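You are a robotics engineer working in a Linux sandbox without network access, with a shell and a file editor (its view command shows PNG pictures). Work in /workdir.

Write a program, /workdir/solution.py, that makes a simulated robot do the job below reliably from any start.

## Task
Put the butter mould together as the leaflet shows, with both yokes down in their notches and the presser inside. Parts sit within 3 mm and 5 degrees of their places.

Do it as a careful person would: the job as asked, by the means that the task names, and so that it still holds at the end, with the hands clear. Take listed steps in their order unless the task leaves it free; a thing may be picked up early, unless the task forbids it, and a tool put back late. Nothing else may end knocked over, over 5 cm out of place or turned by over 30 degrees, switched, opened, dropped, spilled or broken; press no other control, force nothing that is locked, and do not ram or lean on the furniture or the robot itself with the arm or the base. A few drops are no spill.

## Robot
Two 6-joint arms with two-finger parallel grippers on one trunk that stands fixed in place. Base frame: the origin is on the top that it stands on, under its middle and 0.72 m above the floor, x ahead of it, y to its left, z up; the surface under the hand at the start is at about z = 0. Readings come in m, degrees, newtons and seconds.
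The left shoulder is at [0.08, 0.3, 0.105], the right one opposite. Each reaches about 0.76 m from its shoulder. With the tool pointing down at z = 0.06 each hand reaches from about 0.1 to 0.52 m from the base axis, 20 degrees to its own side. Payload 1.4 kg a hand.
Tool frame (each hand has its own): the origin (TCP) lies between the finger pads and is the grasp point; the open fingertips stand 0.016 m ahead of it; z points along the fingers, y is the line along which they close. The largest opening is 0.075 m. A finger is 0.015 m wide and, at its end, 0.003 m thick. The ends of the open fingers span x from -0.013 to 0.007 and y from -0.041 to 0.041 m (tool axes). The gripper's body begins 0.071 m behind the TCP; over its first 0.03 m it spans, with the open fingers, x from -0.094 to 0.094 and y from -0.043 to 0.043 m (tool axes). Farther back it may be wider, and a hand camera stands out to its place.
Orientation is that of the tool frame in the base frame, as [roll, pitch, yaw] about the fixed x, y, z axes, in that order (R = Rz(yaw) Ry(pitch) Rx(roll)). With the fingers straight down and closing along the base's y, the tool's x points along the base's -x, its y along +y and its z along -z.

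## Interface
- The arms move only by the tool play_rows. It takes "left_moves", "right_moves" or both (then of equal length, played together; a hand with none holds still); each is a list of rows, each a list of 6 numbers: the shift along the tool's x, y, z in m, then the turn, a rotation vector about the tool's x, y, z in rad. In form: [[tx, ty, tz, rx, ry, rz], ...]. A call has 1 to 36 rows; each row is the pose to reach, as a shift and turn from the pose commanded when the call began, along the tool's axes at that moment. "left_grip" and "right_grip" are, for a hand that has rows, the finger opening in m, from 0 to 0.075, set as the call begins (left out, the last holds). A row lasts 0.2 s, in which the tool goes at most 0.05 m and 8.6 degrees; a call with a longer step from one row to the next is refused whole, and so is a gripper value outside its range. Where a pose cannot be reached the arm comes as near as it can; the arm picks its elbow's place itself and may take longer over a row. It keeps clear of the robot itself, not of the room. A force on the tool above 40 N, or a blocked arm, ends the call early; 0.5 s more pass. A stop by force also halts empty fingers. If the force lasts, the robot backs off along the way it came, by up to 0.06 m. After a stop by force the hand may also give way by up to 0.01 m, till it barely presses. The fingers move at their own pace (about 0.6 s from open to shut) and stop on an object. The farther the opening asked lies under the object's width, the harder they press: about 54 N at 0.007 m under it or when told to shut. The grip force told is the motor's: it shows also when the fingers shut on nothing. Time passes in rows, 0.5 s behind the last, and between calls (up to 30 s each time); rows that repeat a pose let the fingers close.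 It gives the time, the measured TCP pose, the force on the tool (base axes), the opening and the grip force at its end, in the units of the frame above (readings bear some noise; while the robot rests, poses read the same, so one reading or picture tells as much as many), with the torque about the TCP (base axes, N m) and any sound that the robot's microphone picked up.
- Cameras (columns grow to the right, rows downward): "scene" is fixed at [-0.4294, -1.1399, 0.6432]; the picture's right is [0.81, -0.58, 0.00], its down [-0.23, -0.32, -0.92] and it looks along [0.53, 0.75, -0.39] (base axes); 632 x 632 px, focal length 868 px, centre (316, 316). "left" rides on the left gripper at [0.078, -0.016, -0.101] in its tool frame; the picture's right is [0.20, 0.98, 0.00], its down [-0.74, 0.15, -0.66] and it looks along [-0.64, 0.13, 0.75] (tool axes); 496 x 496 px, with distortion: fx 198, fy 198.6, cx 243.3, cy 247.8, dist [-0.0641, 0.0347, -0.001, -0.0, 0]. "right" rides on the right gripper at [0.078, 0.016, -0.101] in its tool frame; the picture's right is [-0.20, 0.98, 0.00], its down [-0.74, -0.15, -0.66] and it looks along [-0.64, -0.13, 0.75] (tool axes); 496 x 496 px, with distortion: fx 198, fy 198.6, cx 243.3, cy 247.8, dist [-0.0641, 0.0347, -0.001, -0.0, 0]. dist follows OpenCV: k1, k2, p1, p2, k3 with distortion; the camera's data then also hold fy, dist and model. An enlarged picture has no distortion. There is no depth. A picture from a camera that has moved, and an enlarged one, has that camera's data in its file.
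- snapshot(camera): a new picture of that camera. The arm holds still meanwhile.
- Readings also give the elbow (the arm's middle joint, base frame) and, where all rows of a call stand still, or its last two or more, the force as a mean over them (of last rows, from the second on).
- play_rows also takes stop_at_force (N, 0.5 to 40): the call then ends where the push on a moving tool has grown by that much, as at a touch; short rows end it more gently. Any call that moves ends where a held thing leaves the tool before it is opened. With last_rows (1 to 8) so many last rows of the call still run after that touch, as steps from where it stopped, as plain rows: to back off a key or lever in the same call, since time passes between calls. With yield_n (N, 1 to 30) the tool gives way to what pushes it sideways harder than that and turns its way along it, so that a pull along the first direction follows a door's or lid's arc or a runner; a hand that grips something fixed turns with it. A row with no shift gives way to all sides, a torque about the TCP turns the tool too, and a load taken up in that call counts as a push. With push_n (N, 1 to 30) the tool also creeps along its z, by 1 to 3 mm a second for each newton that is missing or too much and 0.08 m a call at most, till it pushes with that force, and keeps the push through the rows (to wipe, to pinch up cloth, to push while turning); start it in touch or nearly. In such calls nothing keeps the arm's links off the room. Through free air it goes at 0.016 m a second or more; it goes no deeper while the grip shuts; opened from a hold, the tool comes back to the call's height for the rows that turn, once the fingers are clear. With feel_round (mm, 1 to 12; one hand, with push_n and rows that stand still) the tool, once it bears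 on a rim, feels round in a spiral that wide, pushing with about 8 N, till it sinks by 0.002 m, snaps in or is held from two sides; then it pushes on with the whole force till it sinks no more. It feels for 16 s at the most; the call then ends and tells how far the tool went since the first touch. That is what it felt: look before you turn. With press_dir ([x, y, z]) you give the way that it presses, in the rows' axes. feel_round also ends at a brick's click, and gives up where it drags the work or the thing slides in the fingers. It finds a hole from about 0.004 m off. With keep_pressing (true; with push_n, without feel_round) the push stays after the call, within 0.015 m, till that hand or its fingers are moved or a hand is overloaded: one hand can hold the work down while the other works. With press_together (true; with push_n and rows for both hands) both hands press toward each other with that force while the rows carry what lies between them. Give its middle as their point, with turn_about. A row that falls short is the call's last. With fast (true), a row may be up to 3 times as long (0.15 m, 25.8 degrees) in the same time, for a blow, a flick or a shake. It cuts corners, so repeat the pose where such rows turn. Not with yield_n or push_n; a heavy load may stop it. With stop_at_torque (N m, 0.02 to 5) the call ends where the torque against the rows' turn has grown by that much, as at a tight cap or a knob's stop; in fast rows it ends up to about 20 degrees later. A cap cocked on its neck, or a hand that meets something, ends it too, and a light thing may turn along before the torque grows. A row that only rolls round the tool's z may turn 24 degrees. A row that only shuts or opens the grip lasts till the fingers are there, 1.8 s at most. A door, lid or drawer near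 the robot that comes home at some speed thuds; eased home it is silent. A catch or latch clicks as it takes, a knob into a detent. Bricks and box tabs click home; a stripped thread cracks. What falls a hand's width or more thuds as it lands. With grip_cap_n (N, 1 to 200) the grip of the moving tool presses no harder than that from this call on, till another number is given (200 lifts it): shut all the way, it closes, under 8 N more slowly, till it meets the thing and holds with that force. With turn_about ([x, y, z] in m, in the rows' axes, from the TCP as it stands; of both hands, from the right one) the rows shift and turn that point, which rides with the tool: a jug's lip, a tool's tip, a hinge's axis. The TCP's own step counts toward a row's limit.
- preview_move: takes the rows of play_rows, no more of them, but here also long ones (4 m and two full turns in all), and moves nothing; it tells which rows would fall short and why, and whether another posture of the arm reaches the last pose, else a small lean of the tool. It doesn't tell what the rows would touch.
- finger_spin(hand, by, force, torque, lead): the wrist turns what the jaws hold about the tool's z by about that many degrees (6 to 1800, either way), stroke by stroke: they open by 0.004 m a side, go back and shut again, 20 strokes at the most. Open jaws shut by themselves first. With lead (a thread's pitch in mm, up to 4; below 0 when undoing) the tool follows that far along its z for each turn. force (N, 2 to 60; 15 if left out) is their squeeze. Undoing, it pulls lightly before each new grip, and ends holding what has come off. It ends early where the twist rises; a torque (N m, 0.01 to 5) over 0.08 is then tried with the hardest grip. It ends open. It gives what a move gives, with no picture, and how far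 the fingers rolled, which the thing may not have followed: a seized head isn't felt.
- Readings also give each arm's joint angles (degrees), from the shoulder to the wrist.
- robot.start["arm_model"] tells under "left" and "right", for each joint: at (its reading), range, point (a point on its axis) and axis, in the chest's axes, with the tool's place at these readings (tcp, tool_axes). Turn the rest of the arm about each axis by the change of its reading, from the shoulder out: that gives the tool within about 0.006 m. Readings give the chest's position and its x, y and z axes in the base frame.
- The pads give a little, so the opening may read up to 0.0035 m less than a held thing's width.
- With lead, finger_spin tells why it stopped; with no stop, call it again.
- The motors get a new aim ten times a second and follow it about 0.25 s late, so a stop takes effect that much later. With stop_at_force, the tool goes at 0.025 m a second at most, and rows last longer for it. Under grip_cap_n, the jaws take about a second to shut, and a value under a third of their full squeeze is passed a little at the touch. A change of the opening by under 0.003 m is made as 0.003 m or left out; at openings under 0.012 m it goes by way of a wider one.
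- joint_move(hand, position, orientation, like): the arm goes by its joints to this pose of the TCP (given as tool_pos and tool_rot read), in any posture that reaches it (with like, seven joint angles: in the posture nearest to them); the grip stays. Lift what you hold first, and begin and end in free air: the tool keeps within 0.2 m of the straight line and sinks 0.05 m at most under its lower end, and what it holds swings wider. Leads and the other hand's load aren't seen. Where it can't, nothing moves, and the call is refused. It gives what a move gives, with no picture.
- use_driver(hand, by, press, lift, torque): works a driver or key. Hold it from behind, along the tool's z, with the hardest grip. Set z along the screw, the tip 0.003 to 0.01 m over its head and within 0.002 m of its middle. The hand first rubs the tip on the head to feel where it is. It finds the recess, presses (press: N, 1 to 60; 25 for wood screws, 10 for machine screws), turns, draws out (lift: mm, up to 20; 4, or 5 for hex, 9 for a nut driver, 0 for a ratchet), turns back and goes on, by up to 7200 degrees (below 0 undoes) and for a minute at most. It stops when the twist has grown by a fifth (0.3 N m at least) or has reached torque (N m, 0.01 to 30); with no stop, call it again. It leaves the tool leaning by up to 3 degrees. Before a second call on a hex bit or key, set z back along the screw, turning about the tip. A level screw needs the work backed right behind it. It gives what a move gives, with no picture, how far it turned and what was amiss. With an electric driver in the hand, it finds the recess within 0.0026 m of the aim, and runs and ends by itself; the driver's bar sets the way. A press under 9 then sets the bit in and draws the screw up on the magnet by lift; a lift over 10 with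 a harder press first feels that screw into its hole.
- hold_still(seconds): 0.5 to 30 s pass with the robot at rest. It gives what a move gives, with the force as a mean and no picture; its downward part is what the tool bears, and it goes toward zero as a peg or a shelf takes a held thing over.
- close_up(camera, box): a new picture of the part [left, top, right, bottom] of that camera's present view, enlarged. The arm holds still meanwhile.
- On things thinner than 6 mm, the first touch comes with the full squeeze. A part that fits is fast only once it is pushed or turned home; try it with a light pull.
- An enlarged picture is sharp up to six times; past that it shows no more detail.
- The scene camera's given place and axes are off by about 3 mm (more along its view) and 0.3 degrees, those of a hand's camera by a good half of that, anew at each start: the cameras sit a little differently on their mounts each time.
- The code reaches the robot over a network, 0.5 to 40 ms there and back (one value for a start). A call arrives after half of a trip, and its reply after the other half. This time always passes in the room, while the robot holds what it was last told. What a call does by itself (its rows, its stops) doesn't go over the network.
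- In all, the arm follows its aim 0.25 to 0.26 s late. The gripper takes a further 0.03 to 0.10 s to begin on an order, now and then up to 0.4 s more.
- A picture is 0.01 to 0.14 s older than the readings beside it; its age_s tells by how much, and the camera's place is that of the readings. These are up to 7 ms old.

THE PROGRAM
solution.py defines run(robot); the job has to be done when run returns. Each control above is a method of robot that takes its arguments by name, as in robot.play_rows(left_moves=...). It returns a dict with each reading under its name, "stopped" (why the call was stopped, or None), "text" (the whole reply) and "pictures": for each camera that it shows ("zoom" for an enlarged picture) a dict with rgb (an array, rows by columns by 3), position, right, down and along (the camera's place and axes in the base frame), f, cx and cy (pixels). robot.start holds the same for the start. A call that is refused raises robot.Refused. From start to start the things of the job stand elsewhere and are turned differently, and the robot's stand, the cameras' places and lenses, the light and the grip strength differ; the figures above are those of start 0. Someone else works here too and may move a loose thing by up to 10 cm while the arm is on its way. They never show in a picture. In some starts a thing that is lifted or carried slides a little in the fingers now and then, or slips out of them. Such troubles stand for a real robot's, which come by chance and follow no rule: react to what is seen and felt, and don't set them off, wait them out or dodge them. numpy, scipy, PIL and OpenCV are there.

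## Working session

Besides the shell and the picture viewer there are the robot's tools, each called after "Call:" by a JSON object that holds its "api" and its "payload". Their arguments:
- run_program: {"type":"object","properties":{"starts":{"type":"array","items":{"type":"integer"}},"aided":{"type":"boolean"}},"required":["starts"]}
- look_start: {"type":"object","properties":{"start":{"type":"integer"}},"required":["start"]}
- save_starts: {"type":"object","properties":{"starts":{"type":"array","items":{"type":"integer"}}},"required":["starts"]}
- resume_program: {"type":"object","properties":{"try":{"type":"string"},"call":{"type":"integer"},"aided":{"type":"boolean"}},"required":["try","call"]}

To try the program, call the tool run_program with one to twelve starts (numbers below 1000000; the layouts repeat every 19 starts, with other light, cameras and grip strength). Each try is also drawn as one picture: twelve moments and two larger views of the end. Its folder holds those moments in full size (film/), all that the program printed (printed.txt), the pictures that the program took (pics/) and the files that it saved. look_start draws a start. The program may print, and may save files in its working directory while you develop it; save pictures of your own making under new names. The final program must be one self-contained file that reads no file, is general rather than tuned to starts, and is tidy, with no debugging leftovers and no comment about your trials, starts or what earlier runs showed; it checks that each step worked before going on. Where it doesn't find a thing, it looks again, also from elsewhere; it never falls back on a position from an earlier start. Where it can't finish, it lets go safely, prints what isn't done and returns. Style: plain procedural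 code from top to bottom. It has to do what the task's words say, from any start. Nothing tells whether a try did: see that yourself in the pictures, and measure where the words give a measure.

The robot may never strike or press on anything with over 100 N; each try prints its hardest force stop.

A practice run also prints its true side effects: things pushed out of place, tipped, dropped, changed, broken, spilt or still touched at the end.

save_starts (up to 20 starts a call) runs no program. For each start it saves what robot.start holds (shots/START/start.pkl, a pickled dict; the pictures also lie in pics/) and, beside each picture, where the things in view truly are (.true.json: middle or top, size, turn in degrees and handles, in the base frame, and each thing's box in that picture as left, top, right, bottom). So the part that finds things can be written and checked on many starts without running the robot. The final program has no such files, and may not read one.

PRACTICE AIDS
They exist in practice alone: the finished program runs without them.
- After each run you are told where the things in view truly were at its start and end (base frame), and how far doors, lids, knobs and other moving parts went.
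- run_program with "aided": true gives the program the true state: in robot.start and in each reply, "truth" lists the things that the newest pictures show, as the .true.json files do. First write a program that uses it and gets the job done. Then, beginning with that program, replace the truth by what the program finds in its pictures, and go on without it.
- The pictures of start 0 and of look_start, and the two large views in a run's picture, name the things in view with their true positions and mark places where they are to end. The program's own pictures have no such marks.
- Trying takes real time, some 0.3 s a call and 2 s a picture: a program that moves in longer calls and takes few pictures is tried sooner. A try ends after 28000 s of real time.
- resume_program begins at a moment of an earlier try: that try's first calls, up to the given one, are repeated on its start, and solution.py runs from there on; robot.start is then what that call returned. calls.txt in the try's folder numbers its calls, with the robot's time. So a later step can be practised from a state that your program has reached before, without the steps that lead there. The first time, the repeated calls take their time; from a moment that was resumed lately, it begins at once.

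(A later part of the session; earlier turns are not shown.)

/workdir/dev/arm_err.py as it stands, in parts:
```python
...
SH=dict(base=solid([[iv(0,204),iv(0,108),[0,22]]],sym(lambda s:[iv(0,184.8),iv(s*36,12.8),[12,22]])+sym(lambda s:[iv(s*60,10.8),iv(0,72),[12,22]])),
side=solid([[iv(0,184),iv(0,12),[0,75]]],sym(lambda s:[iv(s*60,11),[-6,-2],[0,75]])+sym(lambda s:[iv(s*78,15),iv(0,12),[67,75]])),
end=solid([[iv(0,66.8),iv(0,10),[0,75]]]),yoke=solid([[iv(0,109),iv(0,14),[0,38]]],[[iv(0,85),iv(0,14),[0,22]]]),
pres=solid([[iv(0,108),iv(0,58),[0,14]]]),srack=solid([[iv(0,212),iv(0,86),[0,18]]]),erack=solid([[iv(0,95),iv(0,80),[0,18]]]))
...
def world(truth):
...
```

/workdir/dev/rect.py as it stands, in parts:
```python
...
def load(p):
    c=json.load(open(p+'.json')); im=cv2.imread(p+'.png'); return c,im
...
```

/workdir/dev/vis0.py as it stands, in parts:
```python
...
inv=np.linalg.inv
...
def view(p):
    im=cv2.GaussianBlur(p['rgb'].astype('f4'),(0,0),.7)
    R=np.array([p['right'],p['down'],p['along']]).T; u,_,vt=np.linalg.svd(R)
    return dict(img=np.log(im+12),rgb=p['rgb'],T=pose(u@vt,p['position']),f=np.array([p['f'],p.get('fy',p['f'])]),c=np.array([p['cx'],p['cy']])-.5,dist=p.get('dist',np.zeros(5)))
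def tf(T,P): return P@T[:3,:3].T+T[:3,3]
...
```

Call:
{"api": "run_program", "payload": {"starts": [1], "aided": true}}

```text
start 1: the program ran to its end; ended at 489 s after 137 calls; force stops 0; side effects: none; picture: runs/007_start1/film.png
truly, at the start (base frame, m): carved mould base middle [0.379, 0.052, 0.011], turned -180.0 degrees; mould side middle [0.345, 0.268, 0.046], turned 0.0 degrees; mould end middle [0.325, -0.184, 0.046], turned -90.0 degrees; mould yoke middle [0.325, 0.373, 0.019], turned -76.0 degrees; mould side middle [0.345, 0.212, 0.046], turned 0.0 degrees; mould end middle [0.325, -0.236, 0.046], turned -90.0 degrees; mould yoke middle [0.148, 0.054, 0.019], turned 87.0 degrees; butter presser middle [0.412, -0.105, 0.05], turned 25.0 degrees; butter crock middle [0.695, -0.46, 0.045], turned -90.0 degrees; leaflet middle [0.669, 0.058, 0.133], turned -88.0 degrees; cream crock middle [0.685, 0.5, 0.075], turned -90.0 degrees
truly, at the end (base frame, m): carved mould base middle [0.379, 0.052, 0.011], turned -180.0 degrees; mould side middle [0.345, 0.268, 0.046], turned 0.0 degrees; mould end middle [0.325, -0.184, 0.046], turned -90.0 degrees; mould yoke middle [0.325, 0.373, 0.019], turned -76.0 degrees; mould side middle [0.345, 0.212, 0.046], turned 0.0 degrees; mould yoke middle [0.148, 0.054, 0.019], turned 87.0 degrees; butter presser middle [0.412, -0.105, 0.05], turned 25.0 degrees; leaflet middle [0.669, 0.058, 0.133], turned -88.0 degrees; cream crock middle [0.685, 0.5, 0.075], turned -90.0 degrees; butter crock middle [0.695, -0.46, 0.045], turned -90.0 degrees
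band0 [0.16 0.39 0.28 0.19 0.19 0.21 0.85 1.31 2.44] [-0.03  0.04  0.22 -0.08  0.01 -0.05]
band1 [0.12 0.41 0.14 0.17 0.2  0.08 1.09 0.66 2.99] [ 0.    0.1   0.1  -0.05  0.15  0.03]
band2 [0.1  0.48 0.17 0.16 0.1  0.03 0.64 0.79 2.73] [-0.07  0.08  0.12 -0.1  -0.   -0.01]
band3 [0.1  0.39 0.18 0.07 0.15 0.06 0.82 0.9  2.39] [ 0.03 -0.15 -0.   -0.01  0.03  0.01]
d1_0 [0.18 0.27 0.45 0.26 0.29 0.19 2.24 1.63 3.75] [-0.01  0.19  0.4   0.17  0.1  -0.01]
d1_1 [0.13 0.34 0.35 0.25 0.15 0.1  0.95 1.16 1.92] [ 0.03  0.26 -0.05 -0.14  0.12  0.05]
d1_2 [0.12 0.26 0.37 0.17 0.15 0.1  1.39 0.99 1.36] [ 0.04  0.01 -0.05 -0.12  0.09  0.06]
d2_0 [0.1  0.2  0.36 0.2  0.12 0.11 1.13 1.09 2.44] [ 0.04  0.11  0.28 -0.01  0.1   0.07]
d2_1 [0.11 0.15 0.38 0.21 0.09 0.15 1.22 1.18 1.43] [-0.01  0.04 -0.   -0.06 -0.04 -0.09]
d2_2 [0.05 0.17 0.27 0.19 0.08 0.12 0.87 0.97 1.18] [ 0.    0.04 -0.05  0.15  0.    0.08]
d3_0 [0.1  0.25 0.27 0.23 0.24 0.18 1.83 0.75 2.96] [ 0.02  0.22  0.22 -0.01  0.21  0.04]
d3_1 [0.07 0.15 0.25 0.18 0.1  0.18 1.14 0.66 1.62] [ 0.01  0.13  0.03 -0.03  0.05 -0.06]
d3_2 [0.11 0.17 0.14 0.16 0.08 0.13 0.68 0.8  1.2 ] [ 0.   -0.02  0.02 -0.01  0.01  0.05]
```

```bash
cd /workdir; cat > dev/tones.py <<'E'
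import sys; sys.path.insert(0,'dev')
from arm_err import *
import json,collections
def cast(eye,d,bodies):
    best=np.where(d[:,2]<0,-eye[2]/np.minimum(d[:,2],-1e-6),9.); lab=np.full(len(d),'table',object)
    for n,T in bodies:
        Ti=inv(T); e=tf(Ti,eye[None])[0]; dd=d@T[:3,:3]; dd[np.abs(dd)<1e-9]=1e-9
        t=(SH[n]['boxes'][None]-e[None,None,:,None])/dd[:,None,:,None]
        tn=t.min(-1); a=tn.max(-1); f=t.max(-1).min(-1); a=np.where((a<f)&(a>0),a,99); k=a.argmin(1); i=np.arange(len(d)); hit=a[i,k]<best
        ax=tn[i,k].argmax(1); z=(e+dd*a[i,k][:,None])[:,2]
        best=np.where(hit,a[i,k],best); lab[hit]=np.where(ax==2,np.where((n=='base')&(z<.02),n+'_floor',n+'_top'),np.where((n=='base')&(z>.012)&(abs((e+dd*a[i,k][:,None])[:,1])<.05)&(abs((e+dd*a[i,k][:,None])[:,0])<.1),n+'_gwall',n+'_v'))[hit]
    P=eye+d*best[:,None]; lab[(lab=='table')&((P[:,0]<.15)|(P[:,0]>.45)|(abs(P[:,1])>.45))]='x'
    return lab
E=pickle.load(open('dev/err.pkl','rb')); S=collections.defaultdict(list); i=0
for f in sorted(glob.glob('runs/005_*/log.pkl')):
    truth,log=pickle.load(open(f,'rb')); W=world(truth)
    for h,q,r,p in log:
        if h not in('left','right'): continue
        e=E[i]; i+=1
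        if e[4]<.8 or i%2: continue
        v=view(p); C=e[-1]; u=np.stack(np.meshgrid(np.arange(4,492,3),np.arange(4,200,3)),-1).reshape(-1,2)
        x=cv2.undistortPoints(u[:,None].astype(float),np.array([[198,0,242.8],[0,198.6,247.3],[0,0,1]]),v['dist'])[:,0]
        lab=cast(C[:3,3],np.c_[x,np.ones(len(x))]@C[:3,:3].T,W); c=v['img'][u[:,1],u[:,0]]
        F=np.c_[c.mean(1),c[:,0]-c[:,2],c[:,0]-c[:,1]]; t=np.median(F[lab=='table'],0); S['ABS'].append(t[None])
        for k in set(lab): S[k].append(F[lab==k]-t)
for k in sorted(S): a=np.vstack(S[k]); print('%12s'%k,len(a),*[np.percentile(a[:,j],[8,50,92]) for j in range(3)])
o=[]
for s in range(19):
    d=pickle.load(open(f'shots/{s}/start.pkl','rb'))
    for c in('scene','left','right'):
        im=np.log(d['pictures'][c]['rgb'].astype(float)+12); im=im[:180] if c!='scene' else im[300:]
        F=np.c_[im.mean(-1).ravel(),(im[...,0]-im[...,2]).ravel()]; m=(F[:,1]<.1)&(F[:,0]>4)&(F[:,0]<5.2); o.append(np.median(F[m],0))
print(np.percentile(o,[0,10,50,90,100],axis=0).T)
E
python3 dev/tones.py
```

```text
         ABS 52 [4.54 4.68 4.77] [-0.11  0.01  0.07] [-0.06  0.01  0.03]
  base_floor 8113 [-0.41 -0.11  0.16] [0.48 0.57 0.64] [0.18 0.21 0.23]
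  base_gwall 4476 [-0.5  -0.18  0.15] [0.53 0.62 0.74] [0.19 0.22 0.26]
    base_top 34186 [0.16 0.41 0.57] [0.45 0.55 0.63] [0.16 0.19 0.22]
      base_v 5798 [-0.39 -0.    0.26] [0.35 0.51 0.62] [0.14 0.18 0.22]
     end_top 2475 [-0.13  0.04  0.18] [0.68 0.89 0.96] [0.33 0.4  0.44]
       end_v 9710 [-0.71 -0.39 -0.15] [0.85 0.98 1.05] [0.4  0.44 0.48]
   erack_top 7109 [-0.92 -0.62 -0.32] [0.5  0.66 0.85] [0.28 0.35 0.41]
     erack_v 2443 [-1.09 -0.79 -0.4 ] [0.21 0.56 0.68] [0.13 0.31 0.37]
    pres_top 3808 [0.03 0.25 0.42] [0.6  0.69 0.74] [0.23 0.27 0.29]
      pres_v 1126 [-0.46 -0.09  0.13] [0.39 0.65 0.73] [0.18 0.26 0.29]
    side_top 8421 [0.13 0.39 0.56] [0.46 0.54 0.64] [0.17 0.19 0.23]
      side_v 15103 [-0.51 -0.08  0.18] [0.55 0.63 0.71] [0.21 0.24 0.27]
   srack_top 17967 [-1.01 -0.77 -0.28] [0.46 0.62 0.76] [0.25 0.32 0.38]
     srack_v 3245 [-1.02 -0.79 -0.48] [0.25 0.65 0.78] [0.16 0.35 0.39]
       table 287638 [-0.26  0.    0.13] [-0.01  0.    0.03] [-0.01  0.    0.02]
           x 143486 [-0.33  0.03  0.66] [-0.01  0.02  0.49] [-0.01  0.01  0.19]
    yoke_top 2755 [-0.33 -0.19  0.08] [0.33 0.58 0.73] [0.2  0.32 0.38]
      yoke_v 1557 [-0.93 -0.7  -0.33] [0.19 0.58 0.75] [0.12 0.32 0.39]
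[[ 4.41  4.56  4.69  4.85  4.9 ]
 [-0.12 -0.08 -0.01  0.07  0.1 ]]
```

```bash
mkdir -p /workdir/src; cd /workdir; cat > src/a_geom.py <<'E'
"""Put the butter mould together: two sides, two ends, two yokes, the presser.

The parts are known shapes. Their edges are matched to the pictures, which
tells both where they are and how far the arms are from what they read. Each
part is then led into its place along a path on which the fit guides it.

Lengths are in metres and angles in radians, except that at() and the tables
of shapes and paths are in millimetres, and turn() and these tables in degrees.
"""
import copy
import itertools

import cv2
import numpy as np
from numpy.linalg import inv, norm
from scipy.ndimage import gaussian_filter1d, maximum_filter1d
from scipy.spatial.transform import Rotation

MM = 1e-3
DEG = np.pi / 180
HANDS = ("left", "right")


# ---------------------------------------------------------------- geometry

def at(x=0, y=0, z=0):
    pose = np.eye(4)
    pose[:3, 3] = x * MM, y * MM, z * MM
    return pose


def spin(axis, angle):
    """Poses turned about axis 0, 1 or 2, one for each angle."""
    angle = np.asarray(angle, float)
    pose = np.tile(np.eye(4), angle.shape + (1, 1))
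    a, b = (axis + 1) % 3, (axis + 2) % 3
    pose[..., a, a] = pose[..., b, b] = np.cos(angle)
    pose[..., b, a] = np.sin(angle)
    pose[..., a, b] = -np.sin(angle)
    return pose


def turn(x=0, y=0, z=0):
    return spin(2, z * DEG) @ spin(1, y * DEG) @ spin(0, x * DEG)


def pose_of(twist):
    """The pose for a shift and a rotation vector."""
    pose = np.eye(4)
    pose[:3, :3] = Rotation.from_rotvec(twist[3:]).as_matrix()
    pose[:3, 3] = twist[:3]
    return pose


def twist_of(pose):
    return np.concatenate([pose[..., :3, 3], Rotation.from_matrix(pose[..., :3, :3]).as_rotvec()], -1)


def moved(pose, points):
    return points @ np.swapaxes(pose[..., :3, :3], -1, -2) + pose[..., None, :3, 3]


def corners(box):
    return np.array(list(itertools.product(*box)))


def lattice(box, step):
    """Points on the faces of a box, no farther apart than step."""
    axes = [np.linspace(lo, hi, int(np.ceil((hi - lo) / step)) + 1) for lo, hi in box]
    points = corners(axes)
    return points[np.isclose(points[:, :, None], np.asarray(box)).any((1, 2))]


# -------------------------------------------------------------- kinematics

JOINT_LOW = np.array([-115, -45, 20, -87, -75, -117]) * DEG
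JOINT_HIGH = np.array([115, 105, 155, 87, 75, 117]) * DEG


def arm_frames(arm, q):
    """Frames of the forearm, the wrist and the tool at joint angles q."""
    shoulder = arm["foot"] @ spin(2, q[..., 0]) @ at(20) @ spin(1, q[..., 1])
    forearm = shoulder @ at(z=264) @ spin(1, q[..., 2])
    wrist = forearm @ at(-60, 0, 245) @ spin(1, q[..., 3]) @ at(z=74)
    return forearm, wrist, wrist @ spin(0, q[..., 4]) @ spin(2, q[..., 5]) @ at(44, 0, 166)


def tool_at(arm, q):
    return arm_frames(arm, q)[2]


def joints_for(arm, tool):
    """Joint angles for tool poses, elbow up; NaN where a pose is out of reach."""
    wrist = inv(arm["foot"]) @ tool @ at(-44, 0, -166)
    x, y, z = (wrist[..., i, 3] for i in range(3))
    swing = np.arctan2(y, x)
    axes = spin(2, -swing) @ wrist
    pitch = np.arctan2(axes[..., 0, 2], axes[..., 2, 2]) % (2 * np.pi)
    out = np.hypot(x, y) - 0.020 - 0.074 * np.sin(pitch)
    up = z - 0.074 * np.cos(pitch)
    upper, fore = 0.264, np.hypot(0.245, 0.060)
    cosine = (out ** 2 + up ** 2 - upper ** 2 - fore ** 2) / (2 * upper * fore)
    bend = np.arccos(np.where(np.abs(cosine) < 1, cosine, np.nan))
    shoulder = np.arctan2(out, up) - np.arctan2(fore * np.sin(bend), upper + fore * np.cos(bend))
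    elbow = bend + np.arctan2(0.060, 0.245)
    return np.stack([swing, shoulder, elbow, pitch - shoulder - elbow,
                     -np.arcsin(np.clip(axes[..., 1, 2], -1, 1)),
                     np.arctan2(axes[..., 1, 0], axes[..., 1, 1])], -1)


def jacobian(arm, q, point=np.eye(4)):
    """Twist of a frame fixed to the tool, in its own axes, for each joint's turn."""
    here = inv(tool_at(arm, q) @ point)
    return twist_of(here @ tool_at(arm, q + 1e-5 * np.eye(6)) @ point).T / 1e-5


# ------------------------------------------------------------------ shapes
# A part's frame has its origin in the middle of its underside, x along its
# length and z up. A tone is the log brightness of a face that looks up, that
# of an upright face, and the log ratio of red to blue, all against the bench.

def span(middle, width):
    return [middle - width / 2, middle + width / 2]


def block(length, width, height):
    return [span(0, length), span(0, width), [0, height]]


def make_shape(tone, solid, cut=(), extra=()):
    """Boxes and edge samples of solid less cut; extra boxes only hide and obstruct."""
    solid, cut, extra = (np.reshape(b, (-1, 3, 2)) * MM for b in (solid, cut, extra))
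    grid = [np.unique(np.concatenate([solid, cut])[:, axis]) for axis in range(3)]
    cells = np.stack(np.meshgrid(*[(g[1:] + g[:-1]) / 2 for g in grid], indexing="ij"), -1)[..., None, :]
    in_solid, in_cut = (((cells > b[..., 0]) & (cells < b[..., 1])).all(-1).any(-1) for b in (solid, cut))
    full = in_solid & ~in_cut

    boxes, covered = [], ~full
    for low in np.argwhere(full):
        if not covered[tuple(low)]:
            high = low + 1
            for axis, step in enumerate(np.eye(3, dtype=int)):
                while high[axis] < full.shape[axis] and full[tuple(map(slice, low, high + step))].all():
                    high += step
            covered[tuple(map(slice, low, high))] = True
            boxes.append([[g[a], g[b]] for g, a, b in zip(grid, low, high)])

    points, along, outward = [], [], []
    for a in range(3):
        b, c = (a + 1) % 3, (a + 2) % 3
        padded = np.pad(full, 1).transpose(a, b, c)
        for j, k in np.ndindex(len(grid[b]), len(grid[c])):
            start = 0
            for around, run in itertools.groupby(map(tuple, padded[:, j:j + 2, k:k + 2].reshape(-1, 4))):
                stop = start + len(list(run))
                if sum(around) % 2:
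                    first, last = grid[a][start - 1], grid[a][stop - 1]
                    count = max(2, int((last - first) / (3 * MM)))
                    away = np.array([0, *(np.array(around) @ [[1, 1], [1, -1], [-1, 1], [-1, -1]])])
                    for place in np.linspace(first, last, count + 2)[1:-1]:
                        points.append(np.roll([place, grid[b][j], grid[c][k]], a))
                        along.append(np.eye(3)[a])
                        outward.append(np.roll(away, a))
                start = stop
    boxes = np.concatenate([boxes, extra])
    return {"tone": tone, "boxes": boxes, "points": np.array(points), "along": np.array(along),
            "outward": np.array(outward, float),
            "bounds": np.stack([boxes[..., 0].min(0), boxes[..., 1].max(0)], -1),
            "skin": np.vstack([lattice(box, 16 * MM) for box in np.concatenate([solid, extra])])}


BOTH = (1, -1)
SHAPES = {
    "base": make_shape((0.41, -0.10, 0.56), [block(204, 108, 22)],
                       [[span(0, 184.8), span(36 * s, 12.8), [12, 22]] for s in BOTH]
                       + [[span(60 * s, 10.8), span(0, 72), [12, 22]] for s in BOTH]),
    "side": make_shape((0.39, -0.08, 0.60), [block(184, 12, 75)],
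                       [[span(60 * s, 11), [-6, -2], [0, 75]] for s in BOTH]
                       + [[span(78 * s, 15), span(0, 12), [67, 75]] for s in BOTH]),
    "end": make_shape((0.04, -0.39, 0.94), [block(66.8, 10, 75)]),
    "yoke": make_shape((-0.19, -0.70, 0.58), [block(109, 14, 38)], [block(85, 14, 22)]),
    "presser": make_shape((0.25, -0.09, 0.68), [block(108, 58, 14)],
                          extra=[block(20, 20, 70), [span(0, 26), span(0, 26), [68, 100]]]),
    "side rack": make_shape((-0.70, -0.80, 0.63), [block(212, 86, 18)]),
    "end rack": make_shape((-0.62, -0.80, 0.63), [block(95, 80, 18)]),
    "leaflet": make_shape((0.75, 0.75, 0.10), [block(420, 2, 297)]),
}
THINGS = ("base", "side rack", "end rack", "leaflet", "presser",
          "side 1", "side 2", "end 1", "end 2", "yoke 1", "yoke 2")
IN_RACK = {"side rack": {"side 1": at(0, 28, 8), "side 2": at(0, -28, 8)},
           "end rack": {"end 1": at(0, 26, 8), "end 2": at(0, -26, 8)}}
LEAFLET_LEAN = turn(x=-27)

# The places of the parts in the base's frame, in the leaflet's order. The
# sides' housings look inward.
SEATS = {
    "side": [turn(z=a) @ at(0, 36, 12) for a in (0, 180)],
    "end": [turn(z=a) @ at(0, 60, 12) for a in (90, 270)],
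    "yoke": [turn(z=a) @ at(0, 78, 57) for a in (90, 270)],
    "presser": [at(z=22)],
}
# Turns that leave a part looking the same.
SAME = {"side": [turn()], "end": [turn(), turn(z=180)], "yoke": [turn(), turn(z=180)],
        "presser": [turn(), turn(z=180)]}

# One finger in the tool's frame, from its inner face outward.
FINGER = np.array([[x, y, z] for x, thick, z in [(7, 4, 17), (-9, 4, 17), (20, 17, -55), (22, 17, -72),
                                                 (-44, 12, -42), (-70, 17, -68)]
                   for y in (0, thick)]) * MM


def kind_of(name):
    return name.rstrip(" 12")


def shape_of(name):
    return SHAPES[kind_of(name)]


def fingers(opening):
    return [(FINGER + [0, opening / 2, 0]) * [1, s, 1] for s in BOTH]
E
cat > src/b_vision.py <<'E'


# ------------------------------------------------------------------ belief
# The belief holds the poses of the things (in the tool's frame for one that is
# held), for each camera the offsets of its arm's joints and a further slack of
# its pose, and one covariance over all of these.

CAMERAS = HANDS + ("scene",)
SLOT = {key: np.arange(6) + 6 * i for i, key in enumerate(
    [(camera, part) for camera in CAMERAS for part in ("offset", "slack")] + list(THINGS))}


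def spread(x, y, z, about_x, about_y, about_z):
    return np.array([x * MM, y * MM, z * MM, about_x * DEG, about_y * DEG, about_z * DEG])


SLACK = spread(2, 2, 2, 0.35, 0.35, 0.35)


def lying_spread(pose, shift, yaw):
    """Covariance, in its own axes, of a thing that may shift and turn on the bench."""
    axes = np.kron(np.eye(2), pose[:3, :3])
    return axes.T @ np.diag(spread(shift, shift, 0.3, 0.1, 0.1, yaw) ** 2) @ axes


def new_belief(arms):
    belief = {"pose": {}, "held": {}, "cov": np.eye(6 * len(SLOT)) * 1e-10,
              "offset": {camera: np.zeros(6) for camera in CAMERAS},
              "slack": {camera: np.zeros(6) for camera in CAMERAS}}
    for hand, arm in arms.items():
        to_joints = inv(jacobian(arm, arm["q"]))
        set_spread(belief, (hand, "offset"),
                   to_joints @ np.diag(spread(5, 5, 5, 2.2, 2.2, 2.5) ** 2) @ to_joints.T + np.eye(6) * (0.3 * DEG) ** 2)
        set_spread(belief, (hand, "slack"), np.diag(SLACK ** 2))
    set_spread(belief, ("scene", "slack"), np.diag(spread(3, 3, 5, 0.3, 0.3, 0.3) ** 2))
    return belief


def set_spread(belief, key, cov):
    belief["cov"][SLOT[key]] = 0
    belief["cov"][:, SLOT[key]] = 0
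    widen(belief, key, cov)


def widen(belief, key, cov):
    belief["cov"][np.ix_(SLOT[key], SLOT[key])] += cov


def put(belief, name, pose, cov):
    belief["pose"][name] = pose
    belief["held"].pop(name, None)
    set_spread(belief, name, cov)


def corrected(belief, change):
    belief = copy.deepcopy(belief)
    for camera, part in itertools.product(CAMERAS, ("offset", "slack")):
        belief[part][camera] += change[SLOT[camera, part]]
    for name, pose in belief["pose"].items():
        belief["pose"][name] = pose @ pose_of(change[SLOT[name]])
    return belief


def true_tool(belief, arm, q):
    return tool_at(arm, q + belief["offset"][arm["hand"]]) @ pose_of(belief["slack"][arm["hand"]])


def motor_joints(belief, arm, tool):
    """What the joints have to read for the tool to be truly at these poses."""
    return joints_for(arm, tool @ inv(pose_of(belief["slack"][arm["hand"]]))) - belief["offset"][arm["hand"]]


# ---------------------------------------------------------------- pictures

def camera_pose(picture):
    pose = np.eye(4)
    pose[:3, :3] = Rotation.from_matrix(np.transpose([picture[k] for k in ("right", "down", "along")])).as_matrix()
    pose[:3, 3] = picture["position"]
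    return pose


def make_view(camera, picture, arm=None):
    """A picture as brightness and redness, with its camera and what the gripper leaves open."""
    logs = np.log(cv2.GaussianBlur(picture["rgb"].astype(np.float32), (0, 0), 0.7) + 12)
    image = np.dstack([logs.mean(2), logs[..., 0] - logs[..., 2]])
    view = {"camera": camera, "arm": arm, "f": picture["f"], "given": camera_pose(picture), "mount": np.eye(4),
            "centre": np.array([picture["cx"], picture["cy"]]) - 0.5}
    hidden = np.zeros(image.shape[:2], np.uint8)
    if arm:
        view["mount"] = arm["mount"]
        view["q"] = joints_for(arm, view["given"] @ inv(arm["mount"]))
        palm = corners([[-0.1, 0.021], [-0.058, 0.058], [-0.13, -0.066]])
        for points in fingers(arm["width"]) + [palm]:
            paint(hidden, view, moved(inv(arm["mount"]), points))
        rays = pixel_rays(view, np.indices(hidden.shape)[::-1].reshape(2, -1).T) @ arm["mount"][:3, :3].T
        hidden[(rays[:, 2] < -0.45 * rays[:, 0]).reshape(hidden.shape)] = 1
    view["open"] = cv2.erode(1 - hidden, np.ones((7, 7), np.uint8), borderValue=0) > 0
    grey = view["open"] & (np.abs(image[..., 1]) < 0.2) & (np.abs(image[..., 0] - 4.6) < 0.5)
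    view["image"] = image - (np.median(image[grey], 0) if grey.sum() > 500 else np.float32([4.65, 0]))
    return view


def carrier(belief, view):
    """The true pose of what carries the view's camera."""
    if view["arm"]:
        return true_tool(belief, view["arm"], view["q"])
    return view["given"] @ pose_of(belief["slack"][view["camera"]])


def project(view, points):
    return points[..., :2] / np.maximum(points[..., 2:], 0.01) * view["f"] + view["centre"]


def pixel_rays(view, pixels):
    return np.c_[(pixels - view["centre"]) / view["f"], np.ones(len(pixels))]


def paint(mask, view, points):
    if points[:, 2].max() > 0.02:
        cv2.fillConvexPoly(mask, cv2.convexHull(project(view, points).round().astype(np.int32)), 1)


def lookup(layer, pixels):
    """Values of a picture-sized layer at pixels; outside it, those of its rim."""
    column = np.clip(pixels[..., 0] + 0.5, 0, layer.shape[1] - 1).astype(int)
    row = np.clip(pixels[..., 1] + 0.5, 0, layer.shape[0] - 1).astype(int)
    return layer[row, column]


def in_camera(belief, view):
    """The poses of the known things in the camera's frame, and the direction of up."""
    from_world = inv(carrier(belief, view) @ view["mount"])
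    poses = {}
    for name, pose in belief["pose"].items():
        if name not in belief["held"]:
            poses[name] = from_world @ pose
        elif belief["held"][name] == view["camera"]:
            poses[name] = inv(view["mount"]) @ pose
    return poses, from_world[:3, 2]


def cast(poses, up, rays):
    """For rays from the camera: how far the first thing is, in ray lengths, and its tone there."""
    reach = np.full(len(rays), np.inf)
    tone = np.zeros((len(rays), 2))
    for name, pose in poses.items():
        shape = shape_of(name)
        eye = inv(pose)[:3, 3]
        pace = 1 / (rays @ pose[:3, :3] + 1e-12)
        ends = (shape["bounds"] - eye[:, None]) * pace[:, :, None]
        near = np.flatnonzero(ends.min(2).max(1).clip(0) < ends.max(2).min(1))
        ends = (shape["boxes"] - eye[:, None]) * pace[near, None, :, None]
        entries = ends.min(3)
        entry = entries.max(2)
        entry[(entry > ends.max(3).min(2)) | (entry < 0)] = np.inf
        first = entry.argmin(1)
        hit = entry.min(1) < reach[near]
        which = near[hit]
        axis = entries[hit, first[hit]].argmax(1)
        reach[which] = entry.min(1)[hit]
        lit = (-np.sign(pace[which, axis]) * (up @ pose[:3, :3])[axis]).clip(0)
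        if name == "base":
            lit *= eye[2] + reach[which] / pace[which, 2] > 0.02
        top, upright, red = shape["tone"]
        tone[which] = np.c_[upright + (top - upright) * lit, np.full(len(which), red)]
    return reach, tone


def visible_edges(belief, view, names):
    """The edge samples of these things that should show, with the step in tone across each."""
    poses, up = in_camera(belief, view)
    edges = {"name": [], "index": [], "step": []}
    for name in names:
        shape, pose = shape_of(name), poses[name]
        points = moved(pose, shape["points"] + 0.1 * MM * shape["outward"])
        index = np.flatnonzero((points[:, 2] > 0.03) & lookup(view["open"], project(view, points)))
        index = index[cast(poses, up, points[index])[0] > 1]
        pixels, normals, _ = edge_geometry(view, pose, shape, index)
        step = (cast(poses, up, pixel_rays(view, pixels + 1.3 * normals))[1]
                - cast(poses, up, pixel_rays(view, pixels - 1.3 * normals))[1])
        strong = norm(step, axis=1) > 0.25
        edges["name"] += [name] * strong.sum()
        edges["index"] += list(index[strong])
        edges["step"] += list(step[strong])
    return {"name": np.array(edges["name"], str), "index": np.array(edges["index"], int),
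            "step": np.reshape(edges["step"], (-1, 2))}


def edge_geometry(view, pose, shape, index):
    """Pixels and normals of edge samples, and how a shift of the sample moves it along the normal."""
    points = moved(pose, shape["points"][index])
    pixels = project(view, points)
    along = project(view, points + MM * shape["along"][index] @ pose[:3, :3].T) - pixels
    normals = along[:, ::-1] * [1, -1] / (norm(along, axis=1, keepdims=True) + 1e-9)
    depth = np.maximum(points[:, 2:], 0.01)
    return pixels, normals, np.c_[normals, -(normals * points[:, :2] / depth).sum(1)] * view["f"] / depth


def linearise(belief, view, edges):
    """Pixels and normals of the edges, and their motion along the normals with each unknown."""
    poses, _ = in_camera(belief, view)
    count, camera = len(edges["name"]), view["camera"]
    pixels, normals, slope = np.zeros((count, 2)), np.zeros((count, 2)), np.zeros((count, 6 * len(SLOT)))
    for name in np.unique(edges["name"]):
        rows = np.flatnonzero(edges["name"] == name)
        shape, pose, index = shape_of(name), poses[name], edges["index"][rows]
        pixels[rows], normals[rows], pull = edge_geometry(view, pose, shape, index)
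        own = pull @ pose[:3, :3]
        slope[np.ix_(rows, SLOT[name])] = np.c_[own, np.cross(shape["points"][index], own)]
        if name not in belief["held"]:
            pull = pull @ view["mount"][:3, :3].T
            points = moved(view["mount"] @ pose, shape["points"][index])
            slope[np.ix_(rows, SLOT[camera, "slack"])] = -np.c_[pull, np.cross(points, pull)]
    if view["arm"]:
        slope[:, SLOT[camera, "offset"]] = slope[:, SLOT[camera, "slack"]] @ jacobian(view["arm"], view["q"])
    return pixels, normals, slope


def profiles(view, pixels, normals, steps, reach):
    """Along each normal, every half pixel within reach: the gradient in the expected direction."""
    offsets = np.arange(-2 * reach - 1, 2 * reach + 2) / 2
    line = pixels[:, None] + offsets[:, None] * normals[:, None]
    values = 0
    for aside in (-1.2, 0, 1.2):
        spots = (line + aside * (normals[:, ::-1] * [1, -1])[:, None]).astype(np.float32)
        values += cv2.remap(view["image"], spots, None, cv2.INTER_CUBIC, borderMode=cv2.BORDER_REPLICATE) / 3
    direction = steps * [0.7, 1]
    direction /= norm(direction, axis=1, keepdims=True)
    return ((values[:, 2:] - values[:, :-2]) * direction[:, None]).sum(2) * lookup(view["open"], line[:, 1:-1])


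def ridges(gradient):
    return (gradient > 0.02) & (gradient >= maximum_filter1d(gradient, 5, axis=1))


def rough_change(belief, view, edges, rows, unknowns, cov, rng):
    """Search some unknowns, within their covariance, for the change that best lays these edges on the picture's."""
    rows = rng.permutation(rows)[:350]
    pixels, normals, slope = (a[rows] for a in linearise(belief, view, edges))
    root = np.linalg.cholesky(cov)
    slope = slope[:, unknowns] @ root
    doubt = np.percentile(norm(slope, axis=1), 80)
    change = np.zeros(6 * len(SLOT))
    if doubt < 0.8:
        return change
    reach = int(min(4 * doubt + 4, 70))
    gradient = profiles(view, pixels, normals, edges["step"][rows], reach)
    marks = ridges(gradient) * (gradient / 0.07).clip(0, 1)
    marks[:, [0, -1]] = 0
    tries = rng.normal(size=(2500, len(unknowns))) * 1.2
    tries[0] = 0
    for scatter in (0.45, 0.28, 0.17, 0.1, 0.06, 0.04):
        blur = 2 * max(0.7, 0.8 * scatter * doubt)
        worth = (gaussian_filter1d(marks, blur, axis=1) * blur * 2.5).clip(0, 1).astype(np.float32)
        bins = (2 * (tries @ slope.T + reach) + 0.5).clip(0, 4 * reach).astype(int)
        score = worth[np.arange(len(rows)), bins].mean(1) - 0.004 * (tries ** 2).sum(1)
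        best = tries[np.argsort(-score)[:30]]
        tries = np.vstack([best, np.repeat(best, 25, 0) + scatter * rng.normal(size=(750, len(unknowns)))])
    change[unknowns] = root @ best[0]
    return change


def nearest_ridges(view, pixels, normals, steps, reach):
    """How far along its normal each edge lies in the picture, and how clearly it shows."""
    gradient = profiles(view, pixels, normals, steps, reach + 1)
    offsets = np.arange(-2 * reach - 2, 2 * reach + 3) / 2
    worth = ridges(gradient) * gradient.clip(0, 0.15) * np.exp(-(offsets / reach) ** 2)
    peak = worth[:, 1:-1].argmax(1) + 1
    before, top, after = (gradient[np.arange(len(peak)), peak + i] for i in (-1, 0, 1))
    fine = (0.25 * (before - after) / np.minimum(before - 2 * top + after, -1e-6)).clip(-0.5, 0.5)
    return offsets[peak] + fine, (top / 0.06).clip(0, 1) * (worth[:, 1:-1].max(1) > 0)


def match(prior, view, names, rng):
    """The belief after matching these things to the view, and for each: edges seen, and the share found."""
    change = np.zeros(6 * len(SLOT))
    edges = visible_edges(prior, view, names)
    if len(edges["name"]) < 10:
        return copy.deepcopy(prior), {name: (0, 0.0) for name in names}
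    own = np.r_[SLOT[view["camera"], "offset"], SLOT[view["camera"], "slack"]]
    standing = np.flatnonzero(~np.isin(edges["name"], list(prior["held"])))
    if len(standing) > 10:
        change += rough_change(prior, view, edges, standing, own, prior["cov"][np.ix_(own, own)], rng)
        edges = visible_edges(corrected(prior, change), view, names)
    for name in names:
        rows = np.flatnonzero(edges["name"] == name)
        if len(rows) > 10:
            cov = prior["cov"][np.ix_(SLOT[name], SLOT[name])]
            change += rough_change(corrected(prior, change), view, edges, rows, SLOT[name], cov, rng)

    stiffness = inv(prior["cov"])
    for step, reach in enumerate((4, 3, 3, 2, 2, 2, 2)):
        belief = corrected(prior, change)
        if step in (0, 3):
            edges = visible_edges(belief, view, names)
            if len(edges["name"]) < 10:
                return copy.deepcopy(prior), {name: (0, 0.0) for name in names}
        pixels, normals, slope = linearise(belief, view, edges)
        offset, clear = nearest_ridges(view, pixels, normals, edges["step"], reach)
        weight = clear / (1 + (3.5 * offset / reach) ** 2)
        total = stiffness + slope.T @ (slope * weight[:, None])
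        change += np.linalg.solve(total, slope.T @ (weight * offset) - stiffness @ change)
    belief = corrected(prior, change)
    belief["cov"] = inv(total)
    belief["cov"] = (belief["cov"] + belief["cov"].T) / 2
    found = (np.abs(offset) < 1) & (clear > 0.5)
    counts = {name: int((edges["name"] == name).sum()) for name in names}
    return belief, {name: (n, found[edges["name"] == name].sum() / max(n, 1)) for name, n in counts.items()}


def update(state, view):
    """Take a view into the belief. Gives, for each thing, its edges in view and the share of them found."""
    prior = state["belief"]
    names = list(in_camera(prior, view)[0])
    belief, seen = match(prior, view, names, state["rng"])
    astray = [name for name, (count, share) in seen.items() if count and share < 0.45]
    if any(seen[name][0] > 15 for name in astray):
        belief, again = match(prior, view, [name for name in names if name not in astray], state["rng"])
        seen.update(again)
    state["belief"] = belief
    return seen


# ------------------------------------------------------------------ search

def group_of(name):
    """The things that are sought together under this name, with their poses in its frame."""
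    return {name: np.eye(4), **IN_RACK.get(name, {})}


def outline_pairs(name, rest):
    """Points just inside and just outside the top faces of a resting group, and the tone of each face."""
    inner, outer, tones = [], [], []
    for member, pose in group_of(name).items():
        shape, pose = shape_of(member), rest @ pose
        points, outward = moved(pose, shape["points"]), shape["outward"] @ pose[:3, :3].T
        rim = (points[:, 2] > points[:, 2].max() - MM) & (outward[:, 2] > 0.5)
        for across in (np.abs(outward[:, 0]) > 0.5, np.abs(outward[:, 1]) > 0.5):
            index = np.flatnonzero(rim & across)
            index = index[np.linspace(0, len(index) - 1, min(len(index), 14)).astype(int)]
            flat = outward[index] * [1, 1, 0] * 3.5 * MM
            inner += list(points[index] - flat)
            outer += list(points[index] + flat)
            tones += [shape["tone"][::2]] * len(index)
    return np.array(inner), np.array(outer), np.array(tones)


def explained(belief, view, but=()):
    """The pixels that known things cover."""
    mask = np.zeros(view["open"].shape, np.uint8)
    for name, pose in in_camera(belief, view)[0].items():
        if name not in but:
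            for box in shape_of(name)["boxes"]:
                paint(mask, view, moved(pose, corners(box)))
    return mask > 0


def likely_poses(belief, view, name, rest):
    """The poses on the bench at which the view best shows the outline of a resting thing."""
    inner, outer, tones = outline_pairs(name, rest)
    from_world = inv(carrier(belief, view) @ view["mount"])
    free = view["open"] & ~explained(belief, view, group_of(name))
    layers = np.dstack([cv2.GaussianBlur(view["image"], (0, 0), 0.8), free]).astype(np.float32)
    spots = corners([np.arange(0.04, 0.64, 0.005), np.arange(-0.78, 0.62, 0.005), [0]])
    middle = lookup(layers, project(view, moved(from_world, spots + [0, 0, inner[:, 2].min()])))
    spots = spots[(middle[:, 1] > 0.25) & (middle[:, 2] > 0)]
    if len(spots) == 0:
        return []
    origins = moved(from_world, spots).astype(np.float32)[:, None]
    yaws = np.arange(0, 180, 4)
    score = np.zeros((len(yaws), len(spots)))
    for i, yaw in enumerate(yaws):
        axes = (from_world @ turn(z=yaw))[:3, :3].T
        a, b = (cv2.remap(layers, project(view, origins + points @ axes).astype(np.float32), None, cv2.INTER_NEAREST)
                for points in (inner, outer))
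        suits = (np.abs(a[..., 0] - tones[:, 0]) < 0.55) & (np.abs(a[..., 1] - tones[:, 1]) < 0.35) & (a[..., 2] > 0)
        score[i] = (suits * ((a - b)[..., :2].max(2) / 0.2).clip(0, 1)).mean(1)
    poses = []
    while len(poses) < 4 and score.max() > 0.3:
        i, j = np.unravel_index(score.argmax(), score.shape)
        poses.append(at(*spots[j] / MM) @ turn(z=yaws[i]) @ rest)
        score[np.ix_(np.abs((yaws - yaws[i] + 90) % 180 - 90) < 20, norm(spots - spots[j], axis=1) < 0.018)] = 0
    return poses


def tone_share(belief, view, name):
    """The share of a thing's visible surface that has about its tone in the view."""
    poses, up = in_camera(belief, view)
    shape = shape_of(name)
    inside = np.random.default_rng(0).uniform(*shape["bounds"].T, size=(400, 3))
    rays = moved(poses[name], inside)
    reach, tone = cast(poses, up, rays)
    mine = np.isfinite(reach) & (cast({name: poses[name]}, up, rays)[0] <= reach) & lookup(view["open"], project(view, rays))
    error = np.abs(lookup(view["image"], project(view, rays[mine])) - tone[mine])
    return (error < [0.6, 0.35]).all(1).sum() / max(mine.sum(), 1)


def search(state, view, name, rests=(np.eye(4),)):
    """Seek a thing all over a view, and take it into the belief if it is there."""
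    best, best_share = None, 0.68
    for rest in rests:
        for pose in likely_poses(state["belief"], view, name, rest):
            trial = copy.deepcopy(state["belief"])
            group = group_of(name)
            for member, local in group.items():
                put(trial, member, pose @ local, lying_spread(pose @ local, 4, 2.5))
            trial, seen = match(trial, view, list(group), state["rng"])
            count = sum(n for n, _ in seen.values())
            share = sum(n * part for n, part in seen.values()) / max(count, 1)
            expected = sum(len(shape_of(member)["points"]) for member in group)
            if share > best_share and count > 0.2 * expected and tone_share(trial, view, name) > 0.65:
                best, best_share = trial, share
    if best:
        state["belief"] = best
    return best is not None
E
cat > dev/lib.py <<'E'
import glob,pickle,json,sys,os,time
src=''.join(open(f).read() for f in sorted(glob.glob('/workdir/src/*.py')))
exec(compile(src,'src','exec'))
np.set_printoptions(precision=2,suppress=True,linewidth=200)
def overlay(belief,view,rgb,scale=2,names=None):
    im=cv2.resize(np.ascontiguousarray(rgb[:,:,::-1]),None,fx=scale,fy=scale,interpolation=cv2.INTER_CUBIC)
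    m=cv2.resize(view['open'].astype('u1'),None,fx=scale,fy=scale); cv2.drawContours(im,cv2.findContours(m,cv2.RETR_LIST,cv2.CHAIN_APPROX_NONE)[0],-1,(255,80,0),1)
    e=visible_edges(belief,view,names or list(in_camera(belief,view)[0]))
    if len(e['name']):
        px,nr,_=linearise(belief,view,e); off,cl=nearest_ridges(view,px,nr,e['step'],2)
        for u,o,c in zip(px,off,cl): cv2.circle(im,tuple(np.round(((u+.5)*scale-.5)*4).astype(int)),4,(0,255,0) if abs(o)<1 and c>.5 else (0,0,255),-1,cv2.LINE_AA,2)
    return im
def truth_poses(truth):
    B={}; n={}
    for t in truth:
        c=t['centre']; nm=t['name']; a=t['yaw']
        for key,k,z,da in(('base','base',0,0),('side','side',8,0),(' end','end',8,90),('yoke','yoke',0,90),('press','presser',0,0),('leaf','leaflet',0,0)):
            if key in nm: B.setdefault(k,[]).append(at(c[0]*1e3,c[1]*1e3,z)@turn(z=a+da))
    return B
E
cat > dev/t_find.py <<'E'
exec(open('/workdir/dev/lib.py').read())
for s in map(int,sys.argv[1:]):
    d=pickle.load(open(f'shots/{s}/start.pkl','rb')); tr=json.load(open(f'shots/{s}/pics/000_scene.true.json'))['things']; TP=truth_poses(tr)
    st={'belief':new_belief({}),'rng':np.random.default_rng(0)}
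    v=make_view('scene',d['pictures']['scene']); t=time.time(); o=[]
    for n in('base','side rack','end rack','presser','yoke 1','yoke 2'):
        if search(st,v,n):
            m=list(group_of(n))[-1]; T=st['belief']['pose'][m]; e=min((twist_of(inv(X)@T) for X in TP[kind_of(m)]),key=lambda e:norm(e[:2]))
            o.append('%s %.0fmm %.0f'%(n,norm(e[:2])*1e3,(np.degrees(e[5])+90)%180-90))
        else: o.append(n+' --')
    print(s,'%.1fs'%(time.time()-t),' | '.join(o),flush=True)
    cv2.imwrite(f'dev/f{s}.png',overlay(st['belief'],v,d['pictures']['scene']['rgb']))
E
export OMP_NUM_THREADS=1; python3 dev/t_find.py 0 1 2 3 4 5 6 7 8 9 & python3 dev/t_find.py 10 11 12 13 14 15 16 17 18; wait
```

```text
10 7.0s base 3mm 0 | side rack 6mm 0 | end rack 5mm -0 | presser 4mm 0 | yoke 1 8mm -1 | yoke 2 8mm 1
0 8.8s base 19mm 1 | side rack -- | end rack 19mm -0 | presser 16mm -0 | yoke 1 386mm 4 | yoke 2 --
11 3.6s base 19mm 0 | side rack 15mm 0 | end rack 19mm -0 | presser 508mm -84 | yoke 1 17mm 0 | yoke 2 16mm -0
1 4.8s base -- | side rack 4mm 0 | end rack 5mm -1 | presser -- | yoke 1 3mm 0 | yoke 2 3mm 1
12 4.3s base 23mm 1 | side rack -- | end rack 27mm -0 | presser 31mm 0 | yoke 1 20mm 1 | yoke 2 23mm 0
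2 4.2s base 16mm 0 | side rack 15mm -1 | end rack 22mm -2 | presser 22mm -1 | yoke 1 16mm -0 | yoke 2 13mm -1
13 5.4s base 6mm -0 | side rack 9mm -0 | end rack 10mm -1 | presser 11mm 0 | yoke 1 9mm -1 | yoke 2 --
3 4.7s base 9mm -0 | side rack 9mm -1 | end rack 17mm -2 | presser 17mm -1 | yoke 1 9mm -0 | yoke 2 8mm -0
14 8.3s base -- | side rack 17mm -0 | end rack 23mm 0 | presser 23mm 0 | yoke 1 21mm -0 | yoke 2 --
4 7.0s base 7mm -0 | side rack -- | end rack 7mm -1 | presser 8mm 0 | yoke 1 18mm 1 | yoke 2 16mm 1
5 4.7s base 6mm -0 | side rack -- | end rack 7mm -1 | presser 5mm -0 | yoke 1 7mm 0 | yoke 2 6mm -0
15 6.1s base 2mm -0 | side rack 4mm 0 | end rack 6mm -0 | presser 4mm 1 | yoke 1 7mm -1 | yoke 2 7mm -1
16 4.8s base 10mm -0 | side rack 11mm 0 | end rack 16mm -1 | presser -- | yoke 1 12mm 0 | yoke 2 --
6 6.5s base -- | side rack 4mm 0 | end rack 5mm -1 | presser 5mm 1 | yoke 1 4mm 0 | yoke 2 4mm 1
17 5.0s base 11mm -0 | side rack 11mm -0 | end rack 20mm -2 | presser -- | yoke 1 12mm -0 | yoke 2 11mm -1
7 8.0s base 11mm 0 | side rack 14mm -0 | end rack 15mm -1 | presser 16mm 1 | yoke 1 15mm -1 | yoke 2 --
18 4.5s base 1mm 0 | side rack -- | end rack 7mm -2 | presser -- | yoke 1 6mm 1 | yoke 2 --
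8 4.3s base 15mm -0 | side rack -- | end rack 10mm 1 | presser 10mm 0 | yoke 1 -- | yoke 2 --
9 4.7s base 8mm -0 | side rack 6mm 0 | end rack 5mm -0 | presser -- | yoke 1 7mm 0 | yoke 2 5mm 0
```

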